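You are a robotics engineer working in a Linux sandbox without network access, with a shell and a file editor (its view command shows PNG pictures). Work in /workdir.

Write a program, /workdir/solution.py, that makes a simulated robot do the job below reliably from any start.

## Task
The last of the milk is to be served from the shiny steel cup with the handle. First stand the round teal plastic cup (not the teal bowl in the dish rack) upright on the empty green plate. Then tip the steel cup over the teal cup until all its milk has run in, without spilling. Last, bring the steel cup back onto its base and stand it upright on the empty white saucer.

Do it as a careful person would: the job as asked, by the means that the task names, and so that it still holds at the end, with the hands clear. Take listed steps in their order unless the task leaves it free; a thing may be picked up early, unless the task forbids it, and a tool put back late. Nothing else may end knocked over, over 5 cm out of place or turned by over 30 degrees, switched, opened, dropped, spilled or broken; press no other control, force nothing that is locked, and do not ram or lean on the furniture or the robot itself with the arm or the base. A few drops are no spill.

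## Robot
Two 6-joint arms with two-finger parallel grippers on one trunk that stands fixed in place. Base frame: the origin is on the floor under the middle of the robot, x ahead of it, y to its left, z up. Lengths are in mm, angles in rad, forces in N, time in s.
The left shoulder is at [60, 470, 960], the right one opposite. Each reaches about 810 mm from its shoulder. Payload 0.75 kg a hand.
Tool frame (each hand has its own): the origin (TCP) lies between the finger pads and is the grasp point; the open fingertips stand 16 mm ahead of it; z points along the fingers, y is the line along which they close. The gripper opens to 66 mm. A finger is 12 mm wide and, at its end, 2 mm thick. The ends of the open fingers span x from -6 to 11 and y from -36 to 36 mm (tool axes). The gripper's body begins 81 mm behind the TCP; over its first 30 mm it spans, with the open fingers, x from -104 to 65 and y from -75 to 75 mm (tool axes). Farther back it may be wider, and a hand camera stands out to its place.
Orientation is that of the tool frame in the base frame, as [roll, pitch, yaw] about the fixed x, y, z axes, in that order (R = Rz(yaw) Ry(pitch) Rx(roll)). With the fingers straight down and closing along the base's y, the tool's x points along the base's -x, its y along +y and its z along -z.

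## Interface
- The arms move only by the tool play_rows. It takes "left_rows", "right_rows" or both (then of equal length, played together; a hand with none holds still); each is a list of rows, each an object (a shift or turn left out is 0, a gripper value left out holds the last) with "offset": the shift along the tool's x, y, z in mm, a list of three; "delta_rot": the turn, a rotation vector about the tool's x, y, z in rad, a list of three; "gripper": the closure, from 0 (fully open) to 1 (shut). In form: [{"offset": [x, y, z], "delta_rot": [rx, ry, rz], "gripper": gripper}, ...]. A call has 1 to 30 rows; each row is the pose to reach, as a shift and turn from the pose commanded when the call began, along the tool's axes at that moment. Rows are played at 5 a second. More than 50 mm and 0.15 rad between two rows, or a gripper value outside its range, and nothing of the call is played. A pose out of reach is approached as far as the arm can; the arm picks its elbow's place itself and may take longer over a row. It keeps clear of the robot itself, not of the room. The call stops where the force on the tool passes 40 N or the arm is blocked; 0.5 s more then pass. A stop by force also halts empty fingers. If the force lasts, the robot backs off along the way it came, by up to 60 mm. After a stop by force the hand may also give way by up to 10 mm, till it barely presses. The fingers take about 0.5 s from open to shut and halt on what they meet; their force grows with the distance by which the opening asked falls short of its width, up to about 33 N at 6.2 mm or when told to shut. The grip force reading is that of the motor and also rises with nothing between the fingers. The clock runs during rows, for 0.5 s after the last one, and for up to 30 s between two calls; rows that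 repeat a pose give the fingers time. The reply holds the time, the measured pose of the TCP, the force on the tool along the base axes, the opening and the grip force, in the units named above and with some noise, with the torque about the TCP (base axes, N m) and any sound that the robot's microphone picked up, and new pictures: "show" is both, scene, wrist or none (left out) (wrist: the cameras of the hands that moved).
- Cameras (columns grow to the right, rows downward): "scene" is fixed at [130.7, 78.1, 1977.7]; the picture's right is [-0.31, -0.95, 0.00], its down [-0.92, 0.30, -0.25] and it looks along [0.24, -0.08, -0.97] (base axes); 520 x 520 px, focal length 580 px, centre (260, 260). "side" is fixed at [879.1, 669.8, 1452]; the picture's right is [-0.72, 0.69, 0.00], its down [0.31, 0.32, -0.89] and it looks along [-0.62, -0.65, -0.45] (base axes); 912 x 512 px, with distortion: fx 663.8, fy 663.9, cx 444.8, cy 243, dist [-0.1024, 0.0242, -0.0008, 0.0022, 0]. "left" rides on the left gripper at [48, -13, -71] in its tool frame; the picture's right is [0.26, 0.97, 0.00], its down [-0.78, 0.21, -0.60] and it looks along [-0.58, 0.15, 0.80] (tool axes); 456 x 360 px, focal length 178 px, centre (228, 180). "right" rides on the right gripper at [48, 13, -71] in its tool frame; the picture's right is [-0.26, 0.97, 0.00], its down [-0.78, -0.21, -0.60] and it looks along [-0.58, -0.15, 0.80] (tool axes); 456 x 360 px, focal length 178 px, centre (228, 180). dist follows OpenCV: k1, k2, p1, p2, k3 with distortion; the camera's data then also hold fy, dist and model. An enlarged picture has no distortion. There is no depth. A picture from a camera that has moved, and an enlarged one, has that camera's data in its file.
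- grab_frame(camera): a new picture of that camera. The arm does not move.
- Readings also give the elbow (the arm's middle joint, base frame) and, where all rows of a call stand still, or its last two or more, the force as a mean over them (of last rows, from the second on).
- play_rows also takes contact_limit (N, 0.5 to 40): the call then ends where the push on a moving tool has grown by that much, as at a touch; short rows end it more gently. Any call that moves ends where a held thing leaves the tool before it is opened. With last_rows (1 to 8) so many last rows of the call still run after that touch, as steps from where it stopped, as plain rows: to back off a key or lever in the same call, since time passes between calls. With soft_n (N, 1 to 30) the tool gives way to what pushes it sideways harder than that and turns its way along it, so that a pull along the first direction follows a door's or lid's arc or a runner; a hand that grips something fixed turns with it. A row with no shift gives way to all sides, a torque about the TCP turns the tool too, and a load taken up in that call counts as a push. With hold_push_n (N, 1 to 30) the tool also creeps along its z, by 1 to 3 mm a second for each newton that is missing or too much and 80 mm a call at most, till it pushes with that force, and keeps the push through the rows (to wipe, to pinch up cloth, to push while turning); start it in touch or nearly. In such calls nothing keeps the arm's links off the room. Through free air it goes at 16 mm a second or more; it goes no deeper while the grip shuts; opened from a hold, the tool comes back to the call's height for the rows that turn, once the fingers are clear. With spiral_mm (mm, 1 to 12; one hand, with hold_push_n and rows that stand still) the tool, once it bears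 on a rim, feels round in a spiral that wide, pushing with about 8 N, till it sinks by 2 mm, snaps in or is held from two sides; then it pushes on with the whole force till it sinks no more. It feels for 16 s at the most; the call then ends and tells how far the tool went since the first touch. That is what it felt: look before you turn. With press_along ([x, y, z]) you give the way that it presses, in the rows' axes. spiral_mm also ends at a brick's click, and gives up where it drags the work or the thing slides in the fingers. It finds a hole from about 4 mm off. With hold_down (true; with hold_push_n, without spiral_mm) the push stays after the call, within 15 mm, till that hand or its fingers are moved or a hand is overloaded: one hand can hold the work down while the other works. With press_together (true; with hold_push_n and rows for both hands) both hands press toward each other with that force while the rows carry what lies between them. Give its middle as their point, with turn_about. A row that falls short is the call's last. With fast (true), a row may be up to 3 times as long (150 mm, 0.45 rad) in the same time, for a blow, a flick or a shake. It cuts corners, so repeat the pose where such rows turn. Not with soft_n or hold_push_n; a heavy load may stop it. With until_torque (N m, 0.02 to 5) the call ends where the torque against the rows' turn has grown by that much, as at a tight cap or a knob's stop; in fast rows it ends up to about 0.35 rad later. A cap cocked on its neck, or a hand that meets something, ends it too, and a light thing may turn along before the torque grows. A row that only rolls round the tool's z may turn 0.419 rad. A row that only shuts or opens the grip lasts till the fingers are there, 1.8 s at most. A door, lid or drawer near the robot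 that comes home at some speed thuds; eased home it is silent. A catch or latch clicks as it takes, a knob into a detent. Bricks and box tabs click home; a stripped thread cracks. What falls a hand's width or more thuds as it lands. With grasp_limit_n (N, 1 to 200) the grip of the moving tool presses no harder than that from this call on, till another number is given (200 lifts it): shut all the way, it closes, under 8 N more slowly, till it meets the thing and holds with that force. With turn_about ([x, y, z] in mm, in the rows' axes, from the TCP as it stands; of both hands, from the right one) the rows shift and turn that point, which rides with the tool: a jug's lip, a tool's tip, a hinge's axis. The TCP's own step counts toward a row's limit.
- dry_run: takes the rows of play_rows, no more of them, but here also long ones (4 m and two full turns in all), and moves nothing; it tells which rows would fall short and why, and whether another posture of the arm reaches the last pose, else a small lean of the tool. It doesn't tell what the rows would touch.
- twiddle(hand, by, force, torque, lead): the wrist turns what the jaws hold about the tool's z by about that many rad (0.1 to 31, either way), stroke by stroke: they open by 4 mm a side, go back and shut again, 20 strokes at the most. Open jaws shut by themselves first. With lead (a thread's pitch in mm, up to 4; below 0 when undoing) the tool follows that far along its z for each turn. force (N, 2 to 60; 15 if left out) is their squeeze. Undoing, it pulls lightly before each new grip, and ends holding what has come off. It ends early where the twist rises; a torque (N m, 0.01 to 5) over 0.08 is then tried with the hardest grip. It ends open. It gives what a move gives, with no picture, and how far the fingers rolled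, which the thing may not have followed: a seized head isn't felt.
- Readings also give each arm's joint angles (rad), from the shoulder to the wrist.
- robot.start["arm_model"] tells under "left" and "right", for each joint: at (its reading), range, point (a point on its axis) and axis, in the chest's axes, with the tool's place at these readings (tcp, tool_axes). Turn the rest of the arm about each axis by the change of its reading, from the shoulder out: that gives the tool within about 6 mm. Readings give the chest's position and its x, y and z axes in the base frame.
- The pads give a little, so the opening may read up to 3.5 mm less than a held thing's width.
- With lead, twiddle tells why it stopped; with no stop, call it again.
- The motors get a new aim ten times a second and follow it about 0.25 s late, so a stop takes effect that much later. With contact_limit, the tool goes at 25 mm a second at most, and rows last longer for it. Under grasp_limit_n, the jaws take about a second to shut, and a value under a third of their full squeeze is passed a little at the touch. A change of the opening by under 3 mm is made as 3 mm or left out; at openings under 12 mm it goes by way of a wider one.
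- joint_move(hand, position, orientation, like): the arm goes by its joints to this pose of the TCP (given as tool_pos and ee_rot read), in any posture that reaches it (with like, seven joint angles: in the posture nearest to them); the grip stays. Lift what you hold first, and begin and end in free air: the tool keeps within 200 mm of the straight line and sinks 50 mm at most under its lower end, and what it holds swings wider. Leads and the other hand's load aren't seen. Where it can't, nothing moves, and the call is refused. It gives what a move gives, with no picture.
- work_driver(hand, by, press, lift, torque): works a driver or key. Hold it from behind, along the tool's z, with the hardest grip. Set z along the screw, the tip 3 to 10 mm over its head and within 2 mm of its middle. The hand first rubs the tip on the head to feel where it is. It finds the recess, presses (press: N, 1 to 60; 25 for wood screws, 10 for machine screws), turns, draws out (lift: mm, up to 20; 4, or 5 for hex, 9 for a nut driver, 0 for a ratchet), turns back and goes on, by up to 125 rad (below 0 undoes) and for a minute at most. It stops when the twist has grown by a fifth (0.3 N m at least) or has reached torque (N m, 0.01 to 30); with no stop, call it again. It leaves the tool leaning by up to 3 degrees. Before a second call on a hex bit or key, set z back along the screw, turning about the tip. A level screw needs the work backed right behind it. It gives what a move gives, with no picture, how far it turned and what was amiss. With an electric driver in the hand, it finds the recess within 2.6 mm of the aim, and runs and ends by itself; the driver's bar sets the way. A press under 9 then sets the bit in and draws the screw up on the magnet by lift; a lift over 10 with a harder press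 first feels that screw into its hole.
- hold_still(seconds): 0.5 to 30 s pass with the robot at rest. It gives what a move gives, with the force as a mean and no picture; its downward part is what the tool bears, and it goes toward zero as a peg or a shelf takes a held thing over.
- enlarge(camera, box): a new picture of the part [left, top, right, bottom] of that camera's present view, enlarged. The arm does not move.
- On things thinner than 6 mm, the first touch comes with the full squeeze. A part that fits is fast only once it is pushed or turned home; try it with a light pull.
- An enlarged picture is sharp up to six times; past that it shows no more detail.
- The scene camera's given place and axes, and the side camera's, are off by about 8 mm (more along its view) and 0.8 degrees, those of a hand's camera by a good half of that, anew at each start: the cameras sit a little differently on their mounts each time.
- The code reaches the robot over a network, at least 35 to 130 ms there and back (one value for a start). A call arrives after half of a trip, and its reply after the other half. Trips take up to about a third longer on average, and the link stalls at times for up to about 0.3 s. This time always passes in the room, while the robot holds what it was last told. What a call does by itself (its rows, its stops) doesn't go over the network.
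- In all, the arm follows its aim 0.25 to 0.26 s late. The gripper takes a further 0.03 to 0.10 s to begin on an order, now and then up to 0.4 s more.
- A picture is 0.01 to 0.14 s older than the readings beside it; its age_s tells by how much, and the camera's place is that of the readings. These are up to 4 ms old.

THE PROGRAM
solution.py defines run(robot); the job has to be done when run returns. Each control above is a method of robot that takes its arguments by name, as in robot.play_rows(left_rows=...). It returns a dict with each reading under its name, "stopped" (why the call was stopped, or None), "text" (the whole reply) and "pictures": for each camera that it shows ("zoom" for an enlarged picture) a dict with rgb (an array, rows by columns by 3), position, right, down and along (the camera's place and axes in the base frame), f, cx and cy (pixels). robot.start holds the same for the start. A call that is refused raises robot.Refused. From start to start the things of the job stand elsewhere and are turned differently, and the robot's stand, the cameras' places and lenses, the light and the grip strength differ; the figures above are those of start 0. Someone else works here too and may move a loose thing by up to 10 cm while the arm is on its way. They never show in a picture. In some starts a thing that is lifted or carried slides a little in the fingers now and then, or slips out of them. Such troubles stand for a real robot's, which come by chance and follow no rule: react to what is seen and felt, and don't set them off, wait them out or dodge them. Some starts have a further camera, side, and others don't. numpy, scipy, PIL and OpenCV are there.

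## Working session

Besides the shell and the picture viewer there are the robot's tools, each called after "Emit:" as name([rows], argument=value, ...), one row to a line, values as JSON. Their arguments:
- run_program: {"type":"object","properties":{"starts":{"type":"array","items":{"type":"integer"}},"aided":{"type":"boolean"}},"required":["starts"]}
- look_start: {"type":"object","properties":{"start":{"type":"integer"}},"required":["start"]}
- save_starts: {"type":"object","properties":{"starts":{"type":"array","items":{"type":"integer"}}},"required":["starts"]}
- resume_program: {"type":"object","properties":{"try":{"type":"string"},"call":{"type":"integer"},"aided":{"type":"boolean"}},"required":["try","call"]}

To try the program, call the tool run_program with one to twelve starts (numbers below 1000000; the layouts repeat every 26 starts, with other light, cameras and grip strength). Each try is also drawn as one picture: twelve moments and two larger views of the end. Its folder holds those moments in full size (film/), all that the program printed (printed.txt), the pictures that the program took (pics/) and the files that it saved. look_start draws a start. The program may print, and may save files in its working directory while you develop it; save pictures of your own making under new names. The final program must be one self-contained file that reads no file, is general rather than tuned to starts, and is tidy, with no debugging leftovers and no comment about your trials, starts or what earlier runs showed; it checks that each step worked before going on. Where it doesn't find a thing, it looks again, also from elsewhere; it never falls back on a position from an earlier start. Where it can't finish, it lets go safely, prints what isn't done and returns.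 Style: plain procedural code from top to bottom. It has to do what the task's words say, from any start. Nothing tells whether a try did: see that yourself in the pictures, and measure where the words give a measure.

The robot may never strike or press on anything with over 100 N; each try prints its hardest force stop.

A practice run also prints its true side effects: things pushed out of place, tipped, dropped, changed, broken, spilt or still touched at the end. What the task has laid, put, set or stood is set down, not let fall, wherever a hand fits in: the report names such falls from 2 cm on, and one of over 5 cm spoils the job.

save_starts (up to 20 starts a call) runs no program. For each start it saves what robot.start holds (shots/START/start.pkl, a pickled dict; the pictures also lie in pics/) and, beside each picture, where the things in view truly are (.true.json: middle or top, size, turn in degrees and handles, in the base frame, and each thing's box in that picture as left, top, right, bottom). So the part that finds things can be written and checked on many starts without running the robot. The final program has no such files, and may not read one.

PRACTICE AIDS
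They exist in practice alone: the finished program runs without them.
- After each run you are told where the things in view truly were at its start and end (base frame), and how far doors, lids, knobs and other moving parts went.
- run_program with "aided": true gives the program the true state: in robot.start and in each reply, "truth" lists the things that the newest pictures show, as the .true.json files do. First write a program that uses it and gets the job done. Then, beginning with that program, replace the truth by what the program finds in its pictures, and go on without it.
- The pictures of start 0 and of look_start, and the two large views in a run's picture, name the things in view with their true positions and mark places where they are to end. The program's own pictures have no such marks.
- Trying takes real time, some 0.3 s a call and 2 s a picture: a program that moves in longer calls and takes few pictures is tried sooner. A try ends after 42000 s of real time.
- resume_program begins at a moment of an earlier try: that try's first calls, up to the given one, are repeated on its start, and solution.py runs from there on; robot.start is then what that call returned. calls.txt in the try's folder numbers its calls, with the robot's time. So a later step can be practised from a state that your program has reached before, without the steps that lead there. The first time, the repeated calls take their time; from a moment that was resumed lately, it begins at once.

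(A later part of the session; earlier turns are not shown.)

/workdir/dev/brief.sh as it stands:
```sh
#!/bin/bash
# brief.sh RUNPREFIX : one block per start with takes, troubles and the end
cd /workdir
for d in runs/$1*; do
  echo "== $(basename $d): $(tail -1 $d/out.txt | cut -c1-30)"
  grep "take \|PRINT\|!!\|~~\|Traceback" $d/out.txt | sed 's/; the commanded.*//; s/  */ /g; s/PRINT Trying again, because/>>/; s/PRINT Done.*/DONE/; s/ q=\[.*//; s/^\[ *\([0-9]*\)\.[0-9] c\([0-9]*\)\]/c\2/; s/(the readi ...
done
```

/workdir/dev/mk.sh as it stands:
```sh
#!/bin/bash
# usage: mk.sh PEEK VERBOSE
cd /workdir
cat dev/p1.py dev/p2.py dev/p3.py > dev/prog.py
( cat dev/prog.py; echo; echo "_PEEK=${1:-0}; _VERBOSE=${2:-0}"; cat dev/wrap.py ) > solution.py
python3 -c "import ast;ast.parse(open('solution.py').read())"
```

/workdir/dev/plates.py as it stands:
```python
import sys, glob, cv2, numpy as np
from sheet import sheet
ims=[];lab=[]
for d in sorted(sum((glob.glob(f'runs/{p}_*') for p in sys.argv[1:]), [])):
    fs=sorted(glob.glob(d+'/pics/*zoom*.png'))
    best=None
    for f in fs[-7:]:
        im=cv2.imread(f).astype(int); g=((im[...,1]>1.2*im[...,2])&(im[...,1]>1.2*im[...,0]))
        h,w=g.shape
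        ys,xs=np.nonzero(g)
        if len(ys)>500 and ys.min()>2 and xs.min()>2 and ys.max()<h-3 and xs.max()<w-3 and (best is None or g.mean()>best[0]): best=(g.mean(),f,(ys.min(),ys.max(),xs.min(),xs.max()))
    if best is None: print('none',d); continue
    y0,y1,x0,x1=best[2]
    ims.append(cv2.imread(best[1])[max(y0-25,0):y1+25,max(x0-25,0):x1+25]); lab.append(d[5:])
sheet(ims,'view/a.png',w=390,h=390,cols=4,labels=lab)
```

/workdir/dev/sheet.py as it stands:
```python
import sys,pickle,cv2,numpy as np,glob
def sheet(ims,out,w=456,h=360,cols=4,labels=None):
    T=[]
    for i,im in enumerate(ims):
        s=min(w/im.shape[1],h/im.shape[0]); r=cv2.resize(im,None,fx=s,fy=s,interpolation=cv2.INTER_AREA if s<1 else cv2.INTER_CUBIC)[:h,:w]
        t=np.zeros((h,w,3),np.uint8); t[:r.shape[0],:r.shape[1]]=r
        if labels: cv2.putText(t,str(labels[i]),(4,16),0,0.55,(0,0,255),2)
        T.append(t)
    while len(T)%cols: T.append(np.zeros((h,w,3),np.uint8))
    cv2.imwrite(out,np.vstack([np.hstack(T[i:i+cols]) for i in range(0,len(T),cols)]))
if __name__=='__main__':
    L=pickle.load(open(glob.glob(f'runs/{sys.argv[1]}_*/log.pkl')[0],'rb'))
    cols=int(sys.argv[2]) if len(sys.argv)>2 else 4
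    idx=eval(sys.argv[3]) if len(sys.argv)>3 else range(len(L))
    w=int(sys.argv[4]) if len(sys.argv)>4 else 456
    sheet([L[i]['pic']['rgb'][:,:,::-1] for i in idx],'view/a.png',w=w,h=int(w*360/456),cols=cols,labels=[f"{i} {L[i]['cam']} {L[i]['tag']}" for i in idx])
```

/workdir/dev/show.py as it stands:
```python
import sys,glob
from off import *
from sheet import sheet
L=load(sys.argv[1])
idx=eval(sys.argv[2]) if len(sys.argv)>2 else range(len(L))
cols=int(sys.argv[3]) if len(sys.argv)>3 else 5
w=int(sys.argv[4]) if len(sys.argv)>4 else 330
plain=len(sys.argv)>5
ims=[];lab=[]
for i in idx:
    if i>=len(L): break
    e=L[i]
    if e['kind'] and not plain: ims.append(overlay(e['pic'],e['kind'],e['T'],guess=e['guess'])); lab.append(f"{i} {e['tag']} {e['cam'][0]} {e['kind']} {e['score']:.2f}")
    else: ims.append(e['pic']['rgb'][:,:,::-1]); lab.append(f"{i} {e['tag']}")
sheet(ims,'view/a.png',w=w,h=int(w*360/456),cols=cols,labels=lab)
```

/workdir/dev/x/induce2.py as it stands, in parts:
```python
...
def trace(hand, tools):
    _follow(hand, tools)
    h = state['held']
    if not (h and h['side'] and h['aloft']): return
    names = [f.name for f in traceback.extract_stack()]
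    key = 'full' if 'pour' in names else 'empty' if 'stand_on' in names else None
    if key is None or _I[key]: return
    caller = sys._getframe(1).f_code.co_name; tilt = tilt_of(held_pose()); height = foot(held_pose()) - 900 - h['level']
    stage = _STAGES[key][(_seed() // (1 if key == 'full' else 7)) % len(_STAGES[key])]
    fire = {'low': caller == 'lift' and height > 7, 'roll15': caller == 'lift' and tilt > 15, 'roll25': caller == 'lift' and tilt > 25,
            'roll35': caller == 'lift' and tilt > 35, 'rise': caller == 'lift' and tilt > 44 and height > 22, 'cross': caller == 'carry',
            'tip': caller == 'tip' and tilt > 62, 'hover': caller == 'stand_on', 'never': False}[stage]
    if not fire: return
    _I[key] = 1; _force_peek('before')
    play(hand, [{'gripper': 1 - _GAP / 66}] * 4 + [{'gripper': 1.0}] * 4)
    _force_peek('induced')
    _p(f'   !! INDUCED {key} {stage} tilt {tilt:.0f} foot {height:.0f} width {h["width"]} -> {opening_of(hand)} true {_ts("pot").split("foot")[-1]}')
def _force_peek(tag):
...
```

Emit:
run_program(starts=[170,171,173,174,160,162,165,166], aided=true)

```text
start 170: the program ran to its end; ended at 250 s after 166 calls; force stops 0; side effects: none; picture: runs/084_start170/film.png
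truly, at the start (base frame, mm): plastic cup middle [536.0, -124.0, 925.0], turned 157.0 degrees; bread plate middle [351.0, -10.0, 911.0], turned -84.0 degrees; milk pot middle [546.0, 83.0, 942.0], turned -113.0 degrees; saucer middle [341.0, 324.0, 911.0], turned 177.0 degrees; wiping cloth middle [564.0, 450.0, 901.0], its own corners [[516.0, 551.0, 901.0], [514.0, 353.0, 901.0], [519.0, 350.0, 903.0], [517.0, 549.0, 904.0]], 53% lying open; milk jug middle [657.0, 440.0, 960.0], turned 0.0 degrees; strawberry middle [625.0, 614.0, 917.0], turned -91.0 degrees; fruit dish middle [640.0, 610.0, 921.0], turned -90.0 degrees
truly, at the end (base frame, mm): plastic cup middle [350.0, -9.0, 934.0], turned -178.0 degrees; bread plate middle [351.0, -10.0, 911.0], turned -84.0 degrees; milk pot middle [329.0, 323.0, 953.0], turned -41.0 degrees; saucer middle [343.0, 321.0, 911.0], turned 176.0 degrees; wiping cloth middle [564.0, 450.0, 901.0], its own corners [[516.0, 551.0, 901.0], [514.0, 353.0, 901.0], [519.0, 350.0, 903.0], [517.0, 549.0, 904.0]], 53% lying open; milk jug middle [657.0, 440.0, 960.0], turned 0.0 degrees; strawberry middle [625.0, 614.0, 917.0], turned -91.0 degrees; fruit dish middle [640.0, 610.0, 921.0], turned -90.0 degrees
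Done: the milk is in the teal cup on the green plate, and the steel cup stands on the saucer.

start 171: the program ran to its end; ended at 254 s after 161 calls; force stops 0; side effects: none; picture: runs/084_start171/film.png
truly, at the start (base frame, mm): plastic cup middle [615.0, -86.0, 925.0], turned 89.0 degrees; bread plate middle [343.0, -60.0, 911.0], turned -5.0 degrees; milk pot middle [533.0, 119.0, 942.0], turned -3.0 degrees; saucer middle [323.0, 237.0, 911.0], turned -94.0 degrees
truly, at the end (base frame, mm): plastic cup middle [343.0, -58.0, 934.0], turned 117.0 degrees; bread plate middle [343.0, -60.0, 911.0], turned -5.0 degrees; milk pot middle [310.0, 241.0, 951.0], turned -34.0 degrees; saucer middle [323.0, 237.0, 911.0], turned -94.0 degrees; wiping cloth middle [564.0, 350.0, 901.0], its own corners [[516.0, 451.0, 901.0], [514.0, 253.0, 901.0], [519.0, 250.0, 903.0], [517.0, 449.0, 904.0]], 53% lying open; fruit dish middle [640.0, 510.0, 921.0], turned -90.0 degrees; milk jug middle [657.0, 340.0, 960.0], turned 0.0 degrees
Done: the milk is in the teal cup on the green plate, and the steel cup stands on the saucer.

start 173: the program ran to its end; ended at 266 s after 166 calls; force stops 0; side effects: none; picture: runs/084_start173/film.png
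truly, at the start (base frame, mm): plastic cup middle [614.0, -181.0, 925.0], turned -131.0 degrees; bread plate middle [346.0, -210.0, 911.0], turned 61.0 degrees; milk pot middle [592.0, -13.0, 942.0], turned -6.0 degrees; saucer middle [320.0, 173.0, 911.0], turned -90.0 degrees; pestle middle [620.0, 580.0, 970.0], turned -90.0 degrees; strawberry middle [625.0, 414.0, 917.0], turned -91.0 degrees; fruit dish middle [640.0, 410.0, 921.0], turned -90.0 degrees; wiping cloth middle [564.0, 250.0, 901.0], its own corners [[516.0, 351.0, 901.0], [514.0, 153.0, 901.0], [519.0, 150.0, 903.0], [517.0, 349.0, 904.0]], 53% lying open
truly, at the end (base frame, mm): plastic cup middle [353.0, -215.0, 934.0], turned -119.0 degrees; bread plate middle [346.0, -210.0, 911.0], turned 61.0 degrees; milk pot middle [301.0, 174.0, 951.0], turned 10.0 degrees; saucer middle [320.0, 173.0, 911.0], turned -90.0 degrees; pestle middle [620.0, 580.0, 970.0], turned -90.0 degrees; strawberry middle [625.0, 414.0, 917.0], turned -91.0 degrees; fruit dish middle [640.0, 410.0, 921.0], turned -90.0 degrees; wiping cloth middle [564.0, 250.0, 901.0], its own corners [[516.0, 351.0, 901.0], [514.0, 153.0, 901.0], [519.0, 150.0, 903.0], [517.0, 349.0, 904.0]], 53% lying open; strawberry middle [657.0, 410.0, 920.0], turned -90.0 degrees
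truly, parts that move: cutlery unit top drawer slides from 0 (shut) to 576 (open) mm: 0 at the start, 0 to 0 on the way, 0 at the end
Done: the milk is in the teal cup on the green plate, and the steel cup stands on the saucer.

start 174: the program ran to its end; ended at 253 s after 168 calls; force stops 0; side effects: none; picture: runs/084_start174/film.png
truly, at the start (base frame, mm): plastic cup middle [597.0, -234.0, 925.0], turned -13.0 degrees; bread plate middle [371.0, -68.0, 911.0], turned -12.0 degrees; milk pot middle [607.0, 130.0, 942.0], turned 41.0 degrees; saucer middle [368.0, 294.0, 911.0], turned 12.0 degrees; wiping cloth middle [564.0, 350.0, 901.0], its own corners [[516.0, 451.0, 901.0], [514.0, 253.0, 901.0], [519.0, 250.0, 903.0], [517.0, 449.0, 904.0]], 53% lying open; strawberry middle [625.0, 514.0, 917.0], turned -91.0 degrees; fruit dish middle [640.0, 510.0, 921.0], turned -90.0 degrees; strawberry middle [657.0, 510.0, 920.0], turned -90.0 degrees; pestle middle [620.0, 680.0, 970.0], turned -90.0 degrees; milk jug middle [657.0, 340.0, 960.0], turned 0.0 degrees
truly, at the end (base frame, mm): plastic cup middle [376.0, -64.0, 934.0], turned 15.0 degrees; bread plate middle [371.0, -68.0, 911.0], turned -12.0 degrees; milk pot middle [348.0, 292.0, 951.0], turned -12.0 degrees; saucer middle [368.0, 294.0, 911.0], turned 13.0 degrees; wiping cloth middle [564.0, 350.0, 901.0], its own corners [[516.0, 451.0, 901.0], [514.0, 253.0, 901.0], [519.0, 250.0, 903.0], [517.0, 449.0, 904.0]], 53% lying open; strawberry middle [625.0, 514.0, 917.0], turned -91.0 degrees; fruit dish middle [640.0, 510.0, 921.0], turned -90.0 degrees; strawberry middle [657.0, 510.0, 920.0], turned -90.0 degrees; pestle middle [620.0, 680.0,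 970.0], turned -90.0 degrees; milk jug middle [657.0, 340.0, 960.0], turned 0.0 degrees
Done: the milk is in the teal cup on the green plate, and the steel cup stands on the saucer.

start 160: the program ran to its end; ended at 251 s after 169 calls; force stops 0; side effects: none; picture: runs/084_start160/film.png
truly, at the start (base frame, mm): plastic cup middle [612.0, -278.0, 925.0], turned 14.0 degrees; bread plate middle [378.0, -281.0, 911.0], turned 88.0 degrees; milk pot middle [568.0, -36.0, 942.0], turned 22.0 degrees; saucer middle [417.0, 153.0, 911.0], turned -23.0 degrees; pestle middle [620.0, 580.0, 970.0], turned -90.0 degrees; strawberry middle [625.0, 414.0, 917.0], turned -91.0 degrees; fruit dish middle [640.0, 410.0, 921.0], turned -90.0 degrees; wiping cloth middle [564.0, 250.0, 901.0], its own corners [[516.0, 351.0, 901.0], [514.0, 153.0, 901.0], [519.0, 150.0, 903.0], [517.0, 349.0, 904.0]], 53% lying open
truly, at the end (base frame, mm): plastic cup middle [378.0, -263.0, 934.0], turned 35.0 degrees; bread plate middle [378.0, -281.0, 911.0], turned 88.0 degrees; milk pot middle [400.0, 158.0, 951.0], turned 4.0 degrees; saucer middle [417.0, 153.0, 911.0], turned -23.0 degrees; pestle middle [620.0, 580.0, 970.0], turned -90.0 degrees; strawberry middle [625.0, 414.0, 917.0], turned -91.0 degrees; fruit dish middle [640.0, 410.0, 921.0], turned -90.0 degrees; wiping cloth middle [564.0, 250.0, 901.0], its own corners [[516.0, 351.0, 901.0], [514.0, 153.0, 901.0], [519.0, 150.0, 903.0], [517.0, 349.0, 904.0]], 53% lying open; strawberry middle [657.0, 410.0, 920.0], turned -90.0 degrees
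truly, parts that move: blender dial turns from 0 (shut) to 120 (open) degrees: 0 at the start, 0 to 0 on the way, 0 at the end
Done: the milk is in the teal cup on the green plate, and the steel cup stands on the saucer.

start 162: the program ran to its end; ended at 345 s after 237 calls; force stops 0; side effects: none; picture: runs/084_start162/film.png
truly, at the start (base frame, mm): plastic cup middle [614.0, -17.0, 925.0], turned 148.0 degrees; bread plate middle [348.0, -22.0, 911.0], turned 73.0 degrees; milk pot middle [519.0, 192.0, 942.0], turned -91.0 degrees; saucer middle [322.0, 193.0, 911.0], turned -108.0 degrees; balm tin middle [445.0, 116.0, 1589.0], turned -90.0 degrees
truly, at the end (base frame, mm): plastic cup middle [348.0, -21.0, 934.0], turned -160.0 degrees; bread plate middle [348.0, -22.0, 911.0], turned 73.0 degrees; milk pot middle [310.0, 201.0, 951.0], turned -48.0 degrees; saucer middle [322.0, 193.0, 911.0], turned -108.0 degrees; wiping cloth middle [564.0, 450.0, 901.0], its own corners [[516.0, 551.0, 901.0], [514.0, 353.0, 901.0], [519.0, 350.0, 903.0], [517.0, 549.0, 904.0]], 53% lying open; milk jug middle [657.0, 440.0, 960.0], turned 0.0 degrees; fruit dish middle [640.0, 610.0, 921.0], turned -90.0 degrees
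Trying again, because the steel cup has slid in the fingers
Done: the milk is in the teal cup on the green plate, and the steel cup stands on the saucer.

start 165: the program ran to its end; ended at 247 s after 159 calls; force stops 0; side effects: none; picture: runs/084_start165/film.png
truly, at the start (base frame, mm): plastic cup middle [674.0, -377.0, 925.0], turned 57.0 degrees; bread plate middle [343.0, -263.0, 911.0], turned 175.0 degrees; milk pot middle [598.0, -198.0, 942.0], turned -15.0 degrees; saucer middle [329.0, 49.0, 911.0], turned 17.0 degrees; pestle middle [620.0, 480.0, 970.0], turned -90.0 degrees; dried chilli middle [560.0, 630.0, 906.0], turned -90.0 degrees; dried chilli middle [595.0, 629.0, 904.0], turned -80.0 degrees; balm tin middle [445.0, -184.0, 1589.0], turned -90.0 degrees
truly, at the end (base frame, mm): plastic cup middle [348.0, -264.0, 934.0], turned 89.0 degrees; bread plate middle [343.0, -263.0, 911.0], turned 175.0 degrees; milk pot middle [313.0, 44.0, 951.0], turned 23.0 degrees; saucer middle [329.0, 49.0, 911.0], turned 17.0 degrees; pestle middle [620.0, 480.0, 970.0], turned -90.0 degrees; dried chilli middle [560.0, 630.0, 906.0], turned -90.0 degrees; dried chilli middle [595.0, 629.0, 904.0], turned -80.0 degrees; strawberry middle [625.0, 313.0, 917.0], turned -91.0 degrees; fruit dish middle [640.0, 310.0, 921.0], turned -90.0 degrees
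truly, parts that move: cutlery unit top drawer slides from 0 (shut) to 576 (open) mm: 0 at the start, 0 to 0 on the way, 0 at the end
Done: the milk is in the teal cup on the green plate, and the steel cup stands on the saucer.

start 166: the program ran to its end; ended at 323 s after 216 calls; force stops 0; side effects: none; picture: runs/084_start166/film.png
truly, at the start (base frame, mm): plastic cup middle [618.0, -243.0, 925.0], turned -159.0 degrees; bread plate middle [356.0, -194.0, 911.0], turned -153.0 degrees; milk pot middle [453.0, 32.0, 942.0], turned -30.0 degrees; saucer middle [320.0, 210.0, 911.0], turned 97.0 degrees; pestle middle [620.0, 580.0, 970.0], turned -90.0 degrees; strawberry middle [625.0, 414.0, 917.0], turned -91.0 degrees; fruit dish middle [640.0, 410.0, 921.0], turned -90.0 degrees
truly, at the end (base frame, mm): plastic cup middle [363.0, -198.0, 934.0], turned -136.0 degrees; bread plate middle [356.0, -194.0, 911.0], turned -153.0 degrees; milk pot middle [305.0, 215.0, 951.0], turned -26.0 degrees; saucer middle [320.0, 210.0, 911.0], turned 97.0 degrees; pestle middle [620.0, 580.0, 970.0], turned -90.0 degrees; strawberry middle [625.0, 414.0, 917.0], turned -91.0 degrees; fruit dish middle [640.0, 410.0, 921.0], turned -90.0 degrees; wiping cloth middle [564.0, 250.0, 901.0], its own corners [[516.0, 351.0, 901.0], [514.0, 153.0, 901.0], [519.0, 150.0, 903.0], [517.0, 349.0, 904.0]], 53% lying open; strawberry middle [657.0, 410.0, 920.0], turned -90.0 degrees
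truly, parts that move: cutlery unit top drawer slides from 0 (shut) to 576 (open) mm: 0 at the start, 0 to 0 on the way, 0 at the end
Trying again, because the right arm does not reach the white saucer
Done: the milk is in the teal cup on the green plate, and the steel cup stands on the saucer.
```

```bash
cd /workdir && export OMP_NUM_THREADS=1 PYTHONPATH=$PYTHONPATH:dev && bash dev/brief.sh 084 700 | sed 's/!! INDUCED/IND/g'; python3 dev/plates.py 084
```

```text
== 084_start160: [ 248.7 c169] end; pictures 54
c20 right cup 0|c64 right pot 1|c92 IND full rise tilt 48 foot 28 width 6.1 -> 7.2 true 916.0 yaw 173 tilt 49|c169 DONE|

== 084_start162: [ 342.7 c237] end; pictures 61
c20 right cup 0|c64 left pot 1|c92 IND full rise tilt 49 foot 23 width 5.4 -> 7.3 true 916.0 yaw 66 tilt 49|c92 >> the steel cup has slid in the fingers|c143 left pot -1|c237 DONE|

== 084_start165: [ 244.7 c159] end; pictures 51
c20 right cup 0|c63 right pot 1|c88 IND full rise tilt 49 foot 23 width 5.3 -> 6.3 true 919.0 yaw 144 tilt 47|c159 DONE|

== 084_start166: [ 320.8 c216] end; pictures 62
c20 right cup 0|c62 right pot 1|c90 IND full rise tilt 48 foot 26 width 5.4 -> 6.5 true 923.0 yaw 146 tilt 50|c119 >> the right arm does not reach the white saucer|c149 left pot -1|c180 IND empty cross tilt 50 foot 55 width 5.8 -> 6.1 true 945.0 yaw 173 tilt 49|c216 DONE|

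== 084_start170: [ 247.3 c166] end; pictures 50
c20 right cup 0|c62 left pot 1|c91 IND full rise tilt 49 foot 27 width 5.4 -> 6.1 true 924.0 yaw 54 tilt 49|c128 IND empty cross tilt 50 foot 79 width 5.4 -> 6.1 true 974.0 yaw 88 tilt 52|c149 !! None ["left hand out of reach, approached as far as the arm can: row 1 (row 1: the arm can't that pose|c166 DONE|

== 084_start171: [ 251.6 c161] end; pictures 49
c20 right cup 0|c65 left pot -1|c95 IND full cross tilt 50 foot 92 width 5.1 -> 6.2 true 983.0 yaw -162 tilt 49|c161 DONE|

== 084_start173: [ 263.4 c166] end; pictures 51
c20 right cup 0|c64 right pot 1|c91 IND full rise tilt 48 foot 23 width 5.4 -> 6.2 true 921.0 yaw 148 tilt 48|c130 IND empty cross tilt 50 foot 79 width 5.4 -> 6.5 true 971.0 yaw 171 tilt 49|c166 DONE|

== 084_start174: [ 250.2 c168] end; pictures 55
c27 right cup 0|c70 left pot -1|c100 IND full cross tilt 49 foot 94 width 5.3 -> 5.9 true 991.0 yaw -146 tilt 49|c135 IND empty cross tilt 50 foot 80 width 5.3 -> 6.2 true 975.0 yaw -169 tilt 51|c168 DONE|
```

View /workdir/view/a.png

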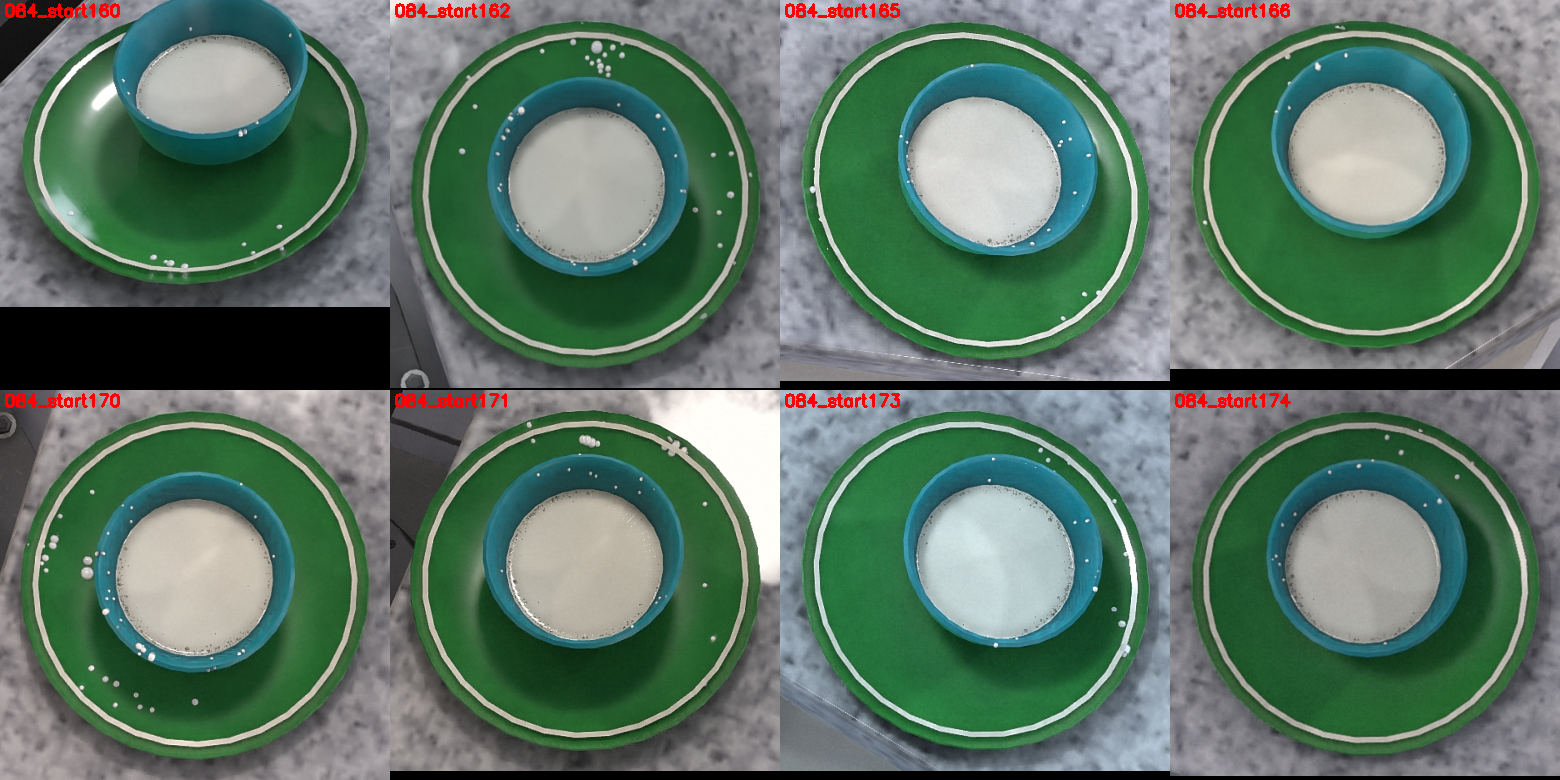

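```bash
cd /workdir && export OMP_NUM_THREADS=1 PYTHONPATH=$PYTHONPATH:dev && grep "cup 0\.\|tip to\|let_go\|put_down\|guide .* pot" runs/084_start160/out.txt | sed 's/moved \[[^]]*\]//; s/  */ /g' | cut -c1-170 | sed -n 5,40p; sed -i "s/^_STAGES = .*/_STAGES = {'full': ['low', 'roll15', 'roll25', 'roll35', 'tip'], 'empty': ['hover', 'never']}/" dev/x/induce2.py; bash dev/mk.sh 0 0; cat dev/x/induce2.py >> solution.py
```

```text
[ 34.0 c28] #9 closer_look right cup 0.75 [ 611.5 -272.7 902.1] yaw 7 lean [-0.8 1. ] true [ 612. -278.] foot 900.0 yaw 14 tilt 0
[ 60.4 c41] #10 guide left cup 0.77 [ 388.2 -272. 940.8] yaw 71 lean [0.6 0.4] true [ 386. -276.] foot 949.0 yaw 34 tilt 4
[ 64.7 c45] #12 guide left cup 0.75 [ 389.3 -300.8 896.1] yaw 77 lean [ 0.8 -1.5] true [ 379. -284.] foot 917.0 yaw 34 tilt 2
[ 67.1 c48] #14 guide left cup 0.74 [ 383.7 -280.8 905.9] yaw 76 lean [ 1.8 -2.6] true [ 374. -266.] foot 926.0 yaw 34 tilt 2
[ 67.1 c49] put_down [ 367.7 -265.6 912. ] yaw 17 lean [0. 0.]
[ 72.4 c54] let_go [ 369.4 -262.2 909.4] yaw 18 lean [ 0.7 -0.3]
[ 78.3 c58] #16 stand_on left cup 0.84 [ 385. -264.9 891.7] yaw 19 lean [ 1.4 -3.4] true [ 378. -263.] foot 909.0 yaw 35 tilt 0
[ 87.1 c63] #19 find scene cup 0.83 [ 387.7 -264.6 923.8] yaw -43 lean [-1.4 -2.1] true [ 378. -263.] foot 909.0 yaw 35 tilt 0
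[ 152.9 c100] #27 guide left pot 0.49 [ 306.3 -236. 1011.3] yaw 159 lean [13.5 45.9] true [ 326. -231.] foot 987.0 yaw 157 tilt 51
[ 152.9 c101] #28 guide left pot 0.48 [ 307.5 -233.4 1011. ] yaw 161 lean [13.9 45.5] true [ 326. -231.] foot 987.0 yaw 157 tilt 51
[ 152.9 c102] #29 guide left cup 0.88 [ 385.3 -266. 900.5] yaw 17 lean [ 0.5 -2.9] true [ 378. -263.] foot 909.0 yaw 35 tilt 0
[ 152.9 c102] tip to (52, 24)
[ 157.7 c104] #30 guide left pot 0.55 [ 307.7 -242.1 1005.1] yaw 163 lean [17.1 45.8] true [ 326. -242.] foot 982.0 yaw 161 tilt 52
[ 157.7 c105] #31 still_there left cup 0.88 [ 385.8 -266.7 901.5] yaw 17 lean [ 0.3 -2.9] true [ 378. -263.] foot 909.0 yaw 35 tilt 0
[ 159.5 c106] tip to (58, 12)
[ 161.3 c108] #32 guide left pot 0.57 [ 305.3 -238. 992.4] yaw 159 lean [27.4 53.5] true [ 326. -241.] foot 965.0 yaw 156 tilt 58
[ 161.3 c109] #33 still_there left cup 0.89 [ 386.3 -268.7 900.3] yaw 17 lean [ 0.1 -3.1] true [ 378. -263.] foot 909.0 yaw 35 tilt 0
[ 163.9 c111] tip to (66, 8)
[ 165.9 c113] #34 guide left pot 0.64 [ 304. -232.9 990.2] yaw 155 lean [21.9 53.9] true [ 328. -235.] foot 961.0 yaw 149 tilt 61
[ 165.9 c114] #35 still_there left cup 0.87 [ 386.1 -268.5 900.5] yaw 17 lean [ 0.1 -3. ] true [ 378. -263.] foot 909.0 yaw 35 tilt 0
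[ 168.1 c115] tip to (86, 7)
[ 171.2 c117] #36 guide left pot 0.68 [ 311.1 -219.7 994.3] yaw 150 lean [46.2 70. ] true [ 342. -237.] foot 962.0 yaw 138 tilt 86
[ 171.2 c118] #37 still_there left cup 0.65 [ 386.3 -266.3 903.1] yaw 17 lean [ 0.3 -3.4] true [ 378. -263.] foot 909.0 yaw 35 tilt 0
[ 171.2 c118] tip to (102, 8)
[ 174.7 c120] #38 guide left pot 0.67 [ 321.5 -222.4 1006.4] yaw 142 lean [61.5 79.1] true [ 355. -243.] foot 955.0 yaw -26 tilt 102
[ 174.7 c121] #39 still_there left cup 0.66 [ 384.8 -266.4 901.9] yaw 18 lean [ 1.5 -2.4] true [ 378. -263.] foot 909.0 yaw 35 tilt 0
[ 174.7 c121] tip to (121, 18)
[ 178.6 c123] #40 guide left pot 0.67 [ 337.5 -233.5 1038. ] yaw 143 lean [72.6 93.2] true [ 372. -256.] foot 968.0 yaw -39 tilt 120
[ 178.6 c124] #41 still_there left cup 0.64 [ 385. -269.6 901.3] yaw 17 lean [ 0.6 -2.8] true [ 378. -263.] foot 909.0 yaw 35 tilt 0
[ 184.9 c126] tip to (np.float64(121.30670358426352), 30)
[ 186.3 c127] tip to (50, 50)
[ 212.2 c135] #42 guide left pot 0.67 [424.8 166.6 927.7] yaw -173 lean [ 8.9 -0.8] true [425.9 161.2] foot 946.0 yaw -173 tilt 2
[ 217.3 c139] #44 guide left pot 0.75 [418.7 157.4 904.4] yaw -177 lean [ 3.5 -0.2] true [419. 155.3] foot 923.0 yaw -176 tilt 3
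[ 217.3 c140] put_down [412.8 148.2 914.2] yaw -176 lean [0. 0.]
[ 227.6 c152] let_go [414. 149. 909.8] yaw -176 lean [ 0.6 -1.2]
[ 248.7 c167] #50 find scene cup 0.61 [ 380.8 -255.7 912.3] yaw -44 lean [-0.2 0.3] true [ 378. -263.] foot 909.0 yaw 35 tilt 0
```

```bash
cd /workdir && export OMP_NUM_THREADS=1 PYTHONPATH=$PYTHONPATH:dev && python3 dev/show.py 084_start160 "[10,11,12,14,16]" 5 310; grep "#1[0-5] \|-> place\|post_watch\|-> left" runs/084_start160/out.txt | head -12 | cut -c1-200
```

```text
[  55.7 c39] post_watch 
[  60.4 c40]   -> left [ 383.   -60.7 1089. ] q=[-48.1  33.   49.1 -38.4  66.1  54.2]
[  60.4 c41]   #10 guide left cup 0.77 [ 388.2 -272.   940.8] yaw 71 lean [0.6 0.4] moved [  7.8   2.5 -10.5] true [ 386. -276.] foot 949.0 yaw 34 tilt 4
[  60.4 c42]   #11 guide left plate 0.96 [ 385.5 -280.1  880.4] yaw -1 lean [ 2.2 -2.4] moved [  2.1  -4.7 -19.6] true [ 378. -281.] foot 900.0 yaw 88 tilt 0
[  60.4 c42]   -> place [ 372.7 -282.5  894.5] held [ 378.2 -275.6  952.7] yaw 17 lean [-1.7  2.8]
[  64.7 c45]   #12 guide left cup 0.75 [ 389.3 -300.8  896.1] yaw 77 lean [ 0.8 -1.5] moved [  5.2 -18.6  -7.6] true [ 379. -284.] foot 917.0 yaw 34 tilt 2
[  64.7 c46]   #13 still_there left plate 0.97 [ 385.5 -280.6  881. ] yaw -1 lean [ 2.4 -2.5] moved [ 0.1 -0.5  0.5] true [ 378. -281.] foot 900.0 yaw 88 tilt 0
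[  64.7 c46]   -> place [ 367.4 -264.5  902. ] held [ 371.9 -284.6  918.3] yaw 17 lean [-1.5  0.9]
[  67.1 c48]   #14 guide left cup 0.74 [ 383.7 -280.8  905.9] yaw 76 lean [ 1.8 -2.6] moved [-0.   1.   0.3] true [ 374. -266.] foot 926.0 yaw 34 tilt 2
[  67.1 c49]   #15 still_there left plate 0.97 [ 385.4 -280.7  881.1] yaw -0 lean [ 2.4 -2.5] moved [-0.1 -0.6  0.6] true [ 378. -281.] foot 900.0 yaw 88 tilt 0
[  67.1 c49]   -> place [ 367.7 -265.6  902. ] held [ 367.  -265.4  927.5] yaw 17 lean [-0.5 -0.1]
[ 148.6 c98] post_watch 
```

View /workdir/view/a.png

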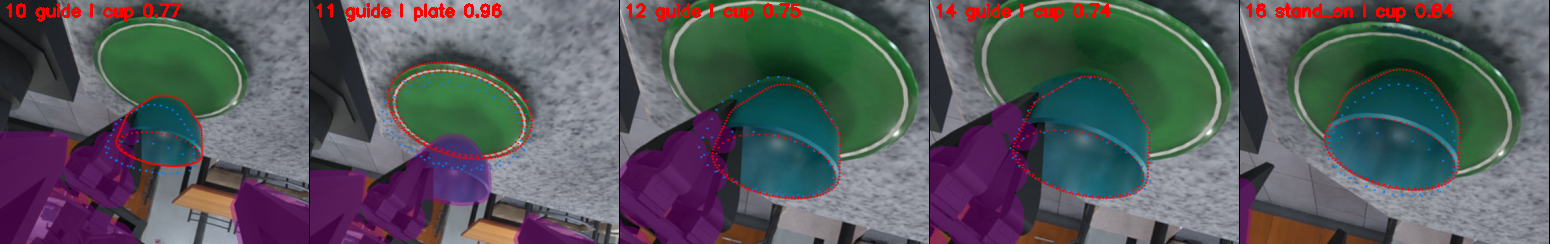

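Emit:
run_program(starts=[170,171,173,174,160,162,165,157,158,163], aided=true)

```text
start 170: the program ran to its end; ended at 375 s after 261 calls; force stops 0; side effects: none; picture: runs/085_start170/film.png
truly, at the start (base frame, mm): plastic cup middle [536.0, -124.0, 925.0], turned 157.0 degrees; bread plate middle [351.0, -10.0, 911.0], turned -84.0 degrees; milk pot middle [546.0, 83.0, 942.0], turned -113.0 degrees; saucer middle [341.0, 324.0, 911.0], turned 177.0 degrees; wiping cloth middle [564.0, 450.0, 901.0], its own corners [[516.0, 551.0, 901.0], [514.0, 353.0, 901.0], [519.0, 350.0, 903.0], [517.0, 549.0, 904.0]], 53% lying open; milk jug middle [657.0, 440.0, 960.0], turned 0.0 degrees; strawberry middle [625.0, 614.0, 917.0], turned -91.0 degrees; fruit dish middle [640.0, 610.0, 921.0], turned -90.0 degrees
truly, at the end (base frame, mm): plastic cup middle [352.0, -15.0, 934.0], turned -178.0 degrees; bread plate middle [351.0, -10.0, 911.0], turned -84.0 degrees; milk pot middle [326.0, 321.0, 953.0], turned -28.0 degrees; saucer middle [342.0, 322.0, 911.0], turned 177.0 degrees; wiping cloth middle [564.0, 450.0, 901.0], its own corners [[516.0, 551.0, 901.0], [514.0, 353.0, 901.0], [519.0, 350.0, 903.0], [517.0, 549.0, 904.0]], 53% lying open; milk jug middle [657.0, 440.0, 960.0], turned 0.0 degrees; strawberry middle [625.0, 614.0, 917.0], turned -91.0 degrees; fruit dish middle [640.0, 610.0, 921.0], turned -90.0 degrees
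Trying again, because the teal cup is not where it was
Trying again, because the steel cup has slid in the fingers
Done: the milk is in the teal cup on the green plate, and the steel cup stands on the saucer.

start 171: the program ran to its end; ended at 254 s after 161 calls; force stops 0; side effects: none; picture: runs/085_start171/film.png
truly, at the start (base frame, mm): plastic cup middle [615.0, -86.0, 925.0], turned 89.0 degrees; bread plate middle [343.0, -60.0, 911.0], turned -5.0 degrees; milk pot middle [533.0, 119.0, 942.0], turned -3.0 degrees; saucer middle [323.0, 237.0, 911.0], turned -94.0 degrees
truly, at the end (base frame, mm): plastic cup middle [344.0, -59.0, 934.0], turned 121.0 degrees; bread plate middle [343.0, -60.0, 911.0], turned -5.0 degrees; milk pot middle [310.0, 241.0, 951.0], turned -33.0 degrees; saucer middle [323.0, 237.0, 911.0], turned -94.0 degrees; wiping cloth middle [564.0, 350.0, 901.0], its own corners [[516.0, 451.0, 901.0], [514.0, 253.0, 901.0], [519.0, 250.0, 903.0], [517.0, 449.0, 904.0]], 53% lying open; fruit dish middle [640.0, 510.0, 921.0], turned -90.0 degrees; milk jug middle [657.0, 340.0, 960.0], turned 0.0 degrees
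Done: the milk is in the teal cup on the green plate, and the steel cup stands on the saucer.

start 173: the program ran to its end; ended at 271 s after 172 calls; force stops 0; side effects: none; picture: runs/085_start173/film.png
truly, at the start (base frame, mm): plastic cup middle [614.0, -181.0, 925.0], turned -131.0 degrees; bread plate middle [346.0, -210.0, 911.0], turned 61.0 degrees; milk pot middle [592.0, -13.0, 942.0], turned -6.0 degrees; saucer middle [320.0, 173.0, 911.0], turned -90.0 degrees; pestle middle [620.0, 580.0, 970.0], turned -90.0 degrees; strawberry middle [625.0, 414.0, 917.0], turned -91.0 degrees; fruit dish middle [640.0, 410.0, 921.0], turned -90.0 degrees; wiping cloth middle [564.0, 250.0, 901.0], its own corners [[516.0, 351.0, 901.0], [514.0, 153.0, 901.0], [519.0, 150.0, 903.0], [517.0, 349.0, 904.0]], 53% lying open
truly, at the end (base frame, mm): plastic cup middle [355.0, -212.0, 934.0], turned -112.0 degrees; bread plate middle [346.0, -210.0, 911.0], turned 61.0 degrees; milk pot middle [305.0, 169.0, 951.0], turned 27.0 degrees; saucer middle [320.0, 173.0, 911.0], turned -90.0 degrees; pestle middle [620.0, 580.0, 970.0], turned -90.0 degrees; strawberry middle [625.0, 414.0, 917.0], turned -91.0 degrees; fruit dish middle [640.0, 410.0, 921.0], turned -90.0 degrees; wiping cloth middle [564.0, 250.0, 901.0], its own corners [[516.0, 351.0, 901.0], [514.0, 153.0, 901.0], [519.0, 150.0, 903.0], [517.0, 349.0, 904.0]], 53% lying open; strawberry middle [657.0, 410.0, 920.0], turned -90.0 degrees
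truly, parts that move: cutlery unit top drawer slides from 0 (shut) to 576 (open) mm: 0 at the start, 0 to 0 on the way, 0 at the end
Done: the milk is in the teal cup on the green plate, and the steel cup stands on the saucer.

start 174: the program ran to its end; ended at 261 s after 179 calls; force stops 0; side effects: none; picture: runs/085_start174/film.png
truly, at the start (base frame, mm): plastic cup middle [597.0, -234.0, 925.0], turned -13.0 degrees; bread plate middle [371.0, -68.0, 911.0], turned -12.0 degrees; milk pot middle [607.0, 130.0, 942.0], turned 41.0 degrees; saucer middle [368.0, 294.0, 911.0], turned 12.0 degrees; wiping cloth middle [564.0, 350.0, 901.0], its own corners [[516.0, 451.0, 901.0], [514.0, 253.0, 901.0], [519.0, 250.0, 903.0], [517.0, 449.0, 904.0]], 53% lying open; strawberry middle [625.0, 514.0, 917.0], turned -91.0 degrees; fruit dish middle [640.0, 510.0, 921.0], turned -90.0 degrees; strawberry middle [657.0, 510.0, 920.0], turned -90.0 degrees; pestle middle [620.0, 680.0, 970.0], turned -90.0 degrees; milk jug middle [657.0, 340.0, 960.0], turned 0.0 degrees
truly, at the end (base frame, mm): plastic cup middle [376.0, -70.0, 934.0], turned 15.0 degrees; bread plate middle [371.0, -68.0, 911.0], turned -12.0 degrees; milk pot middle [354.0, 294.0, 951.0], turned -8.0 degrees; saucer middle [368.0, 294.0, 911.0], turned 13.0 degrees; wiping cloth middle [564.0, 350.0, 901.0], its own corners [[516.0, 451.0, 901.0], [514.0, 253.0, 901.0], [519.0, 250.0, 903.0], [517.0, 449.0, 904.0]], 53% lying open; strawberry middle [625.0, 514.0, 917.0], turned -91.0 degrees; fruit dish middle [640.0, 510.0, 921.0], turned -90.0 degrees; strawberry middle [657.0, 510.0, 920.0], turned -90.0 degrees; pestle middle [620.0, 680.0, 970.0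], turned -90.0 degrees; milk jug middle [657.0, 340.0, 960.0], turned 0.0 degrees
truly, parts that move: blender dial turns from 0 (shut) to 120 (open) degrees: 0 at the start, 0 to 0 on the way, 0 at the end
Done: the milk is in the teal cup on the green plate, and the steel cup stands on the saucer.

start 160: the program ran to its end; ended at 252 s after 172 calls; force stops 0; side effects: none; picture: runs/085_start160/film.png
truly, at the start (base frame, mm): plastic cup middle [612.0, -278.0, 925.0], turned 14.0 degrees; bread plate middle [378.0, -281.0, 911.0], turned 88.0 degrees; milk pot middle [568.0, -36.0, 942.0], turned 22.0 degrees; saucer middle [417.0, 153.0, 911.0], turned -23.0 degrees; pestle middle [620.0, 580.0, 970.0], turned -90.0 degrees; strawberry middle [625.0, 414.0, 917.0], turned -91.0 degrees; fruit dish middle [640.0, 410.0, 921.0], turned -90.0 degrees; wiping cloth middle [564.0, 250.0, 901.0], its own corners [[516.0, 351.0, 901.0], [514.0, 153.0, 901.0], [519.0, 150.0, 903.0], [517.0, 349.0, 904.0]], 53% lying open
truly, at the end (base frame, mm): plastic cup middle [384.0, -285.0, 934.0], turned 41.0 degrees; bread plate middle [378.0, -281.0, 911.0], turned 88.0 degrees; milk pot middle [404.0, 153.0, 951.0], turned 16.0 degrees; saucer middle [417.0, 153.0, 911.0], turned -23.0 degrees; pestle middle [620.0, 580.0, 970.0], turned -90.0 degrees; strawberry middle [625.0, 414.0, 917.0], turned -91.0 degrees; fruit dish middle [640.0, 410.0, 921.0], turned -90.0 degrees; wiping cloth middle [564.0, 250.0, 901.0], its own corners [[516.0, 351.0, 901.0], [514.0, 153.0, 901.0], [519.0, 150.0, 903.0], [517.0, 349.0, 904.0]], 53% lying open; strawberry middle [657.0, 410.0, 920.0], turned -90.0 degrees
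truly, parts that move: blender dial turns from 0 (shut) to 120 (open) degrees: 0 at the start, 0 to 0 on the way, 0 at the end
Done: the milk is in the teal cup on the green plate, and the steel cup stands on the saucer.

start 162: the program ran to its end; ended at 242 s after 157 calls; force stops 0; side effects: none; picture: runs/085_start162/film.png
truly, at the start (base frame, mm): plastic cup middle [614.0, -17.0, 925.0], turned 148.0 degrees; bread plate middle [348.0, -22.0, 911.0], turned 73.0 degrees; milk pot middle [519.0, 192.0, 942.0], turned -91.0 degrees; saucer middle [322.0, 193.0, 911.0], turned -108.0 degrees; balm tin middle [445.0, 116.0, 1589.0], turned -90.0 degrees
truly, at the end (base frame, mm): plastic cup middle [350.0, -17.0, 934.0], turned -165.0 degrees; bread plate middle [348.0, -22.0, 911.0], turned 73.0 degrees; milk pot middle [313.0, 202.0, 951.0], turned -54.0 degrees; saucer middle [322.0, 193.0, 911.0], turned -108.0 degrees; wiping cloth middle [564.0, 450.0, 901.0], its own corners [[516.0, 551.0, 901.0], [514.0, 353.0, 901.0], [519.0, 350.0, 903.0], [517.0, 549.0, 904.0]], 53% lying open; milk jug middle [657.0, 440.0, 960.0], turned 0.0 degrees; fruit dish middle [640.0, 610.0, 921.0], turned -90.0 degrees
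Done: the milk is in the teal cup on the green plate, and the steel cup stands on the saucer.

start 165: the program ran to its end; ended at 244 s after 156 calls; force stops 0; side effects: none; picture: runs/085_start165/film.png
truly, at the start (base frame, mm): plastic cup middle [674.0, -377.0, 925.0], turned 57.0 degrees; bread plate middle [343.0, -263.0, 911.0], turned 175.0 degrees; milk pot middle [598.0, -198.0, 942.0], turned -15.0 degrees; saucer middle [329.0, 49.0, 911.0], turned 17.0 degrees; pestle middle [620.0, 480.0, 970.0], turned -90.0 degrees; dried chilli middle [560.0, 630.0, 906.0], turned -90.0 degrees; dried chilli middle [595.0, 629.0, 904.0], turned -80.0 degrees; balm tin middle [445.0, -184.0, 1589.0], turned -90.0 degrees
truly, at the end (base frame, mm): plastic cup middle [346.0, -264.0, 934.0], turned 89.0 degrees; bread plate middle [343.0, -263.0, 911.0], turned 175.0 degrees; milk pot middle [312.0, 43.0, 951.0], turned 25.0 degrees; saucer middle [329.0, 49.0, 911.0], turned 17.0 degrees; pestle middle [620.0, 480.0, 970.0], turned -90.0 degrees; dried chilli middle [560.0, 630.0, 906.0], turned -90.0 degrees; dried chilli middle [595.0, 629.0, 904.0], turned -80.0 degrees; strawberry middle [625.0, 313.0, 917.0], turned -91.0 degrees
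truly, parts that move: cutlery unit top drawer slides from 0 (shut) to 576 (open) mm: 0 at the start, 0 to 0 on the way, 0 at the end
Done: the milk is in the teal cup on the green plate, and the steel cup stands on the saucer.

start 157: the program ran to its end; ended at 352 s after 230 calls; force stops 0; side effects: none; picture: runs/085_start157/film.png
truly, at the start (base frame, mm): plastic cup middle [590.0, -70.0, 925.0], turned -72.0 degrees; bread plate middle [372.0, -92.0, 911.0], turned -61.0 degrees; milk pot middle [584.0, 68.0, 942.0], turned 167.0 degrees; saucer middle [377.0, 281.0, 911.0], turned 7.0 degrees
truly, at the end (base frame, mm): plastic cup middle [374.0, -92.0, 934.0], turned -55.0 degrees; bread plate middle [372.0, -92.0, 911.0], turned -61.0 degrees; milk pot middle [364.0, 288.0, 951.0], turned -41.0 degrees; saucer middle [377.0, 281.0, 911.0], turned 7.0 degrees; wiping cloth middle [564.0, 350.0, 901.0], its own corners [[516.0, 451.0, 901.0], [514.0, 253.0, 901.0], [519.0, 250.0, 903.0], [517.0, 449.0, 904.0]], 53% lying open; strawberry middle [625.0, 514.0, 917.0], turned -91.0 degrees; fruit dish middle [640.0, 510.0, 921.0], turned -90.0 degrees; strawberry middle [657.0, 510.0, 920.0], turned -90.0 degrees; pestle middle [620.0, 680.0, 970.0], turned -90.0 degrees; milk jug middle [657.0, 340.0, 960.0], turned 0.0 degrees
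truly, parts that move: blender dial turns from 0 (shut) to 120 (open) degrees: 0 at the start, 0 to 0 on the way, 0 at the end
Done: the milk is in the teal cup on the green plate, and the steel cup stands on the saucer.

start 158: the program ran to its end; ended at 359 s after 236 calls; force stops 0; side effects: none; picture: runs/085_start158/film.png
truly, at the start (base frame, mm): plastic cup middle [613.0, -105.0, 925.0], turned 4.0 degrees; bread plate middle [434.0, -158.0, 911.0], turned 86.0 degrees; milk pot middle [582.0, 72.0, 942.0], turned 153.0 degrees; saucer middle [335.0, 157.0, 911.0], turned -21.0 degrees; balm tin middle [445.0, 16.0, 1589.0], turned -90.0 degrees
truly, at the end (base frame, mm): plastic cup middle [439.0, -154.0, 934.0], turned 13.0 degrees; bread plate middle [434.0, -158.0, 911.0], turned 86.0 degrees; milk pot middle [334.0, 144.0, 951.0], turned 94.0 degrees; saucer middle [335.0, 157.0, 911.0], turned -21.0 degrees; wiping cloth middle [564.0, 350.0, 901.0], its own corners [[516.0, 451.0, 901.0], [514.0, 253.0, 901.0], [519.0, 250.0, 903.0], [517.0, 449.0, 904.0]], 53% lying open; strawberry middle [625.0, 514.0, 917.0], turned -91.0 degrees; fruit dish middle [640.0, 510.0, 921.0], turned -90.0 degrees; pestle middle [620.0, 680.0, 970.0], turned -90.0 degrees; milk jug middle [657.0, 340.0, 960.0], turned 0.0 degrees
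Trying again, because the teal cup is not where it was
Done: the milk is in the teal cup on the green plate, and the steel cup stands on the saucer.

start 163: the program ran to its end; ended at 450 s after 296 calls; force stops 0; side effects: none; picture: runs/085_start163/film.png
truly, at the start (base frame, mm): plastic cup middle [652.0, -313.0, 925.0], turned -113.0 degrees; bread plate middle [364.0, -283.0, 911.0], turned 165.0 degrees; milk pot middle [600.0, -149.0, 942.0], turned -127.0 degrees; saucer middle [349.0, 81.0, 911.0], turned 39.0 degrees; pestle middle [620.0, 480.0, 970.0], turned -90.0 degrees; dried chilli middle [560.0, 630.0, 906.0], turned -90.0 degrees; balm tin middle [445.0, -184.0, 1589.0], turned -90.0 degrees; dried chilli middle [595.0, 629.0, 904.0], turned -80.0 degrees
truly, at the end (base frame, mm): plastic cup middle [369.0, -289.0, 934.0], turned -102.0 degrees; bread plate middle [364.0, -283.0, 911.0], turned 165.0 degrees; milk pot middle [335.0, 72.0, 951.0], turned 40.0 degrees; saucer middle [349.0, 81.0, 911.0], turned 39.0 degrees; pestle middle [620.0, 480.0, 970.0], turned -90.0 degrees; dried chilli middle [560.0, 630.0, 906.0], turned -90.0 degrees; dried chilli middle [595.0, 629.0, 904.0], turned -80.0 degrees; strawberry middle [625.0, 313.0, 917.0], turned -91.0 degrees; fruit dish middle [640.0, 310.0, 921.0], turned -90.0 degrees
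truly, parts that move: cutlery unit top drawer slides from 0 (shut) to 576 (open) mm: 0 at the start, 0 to 0 on the way, 0 at the end
Trying again, because the steel cup has slid in the fingers
Done: the milk is in the teal cup on the green plate, and the steel cup stands on the saucer.
```

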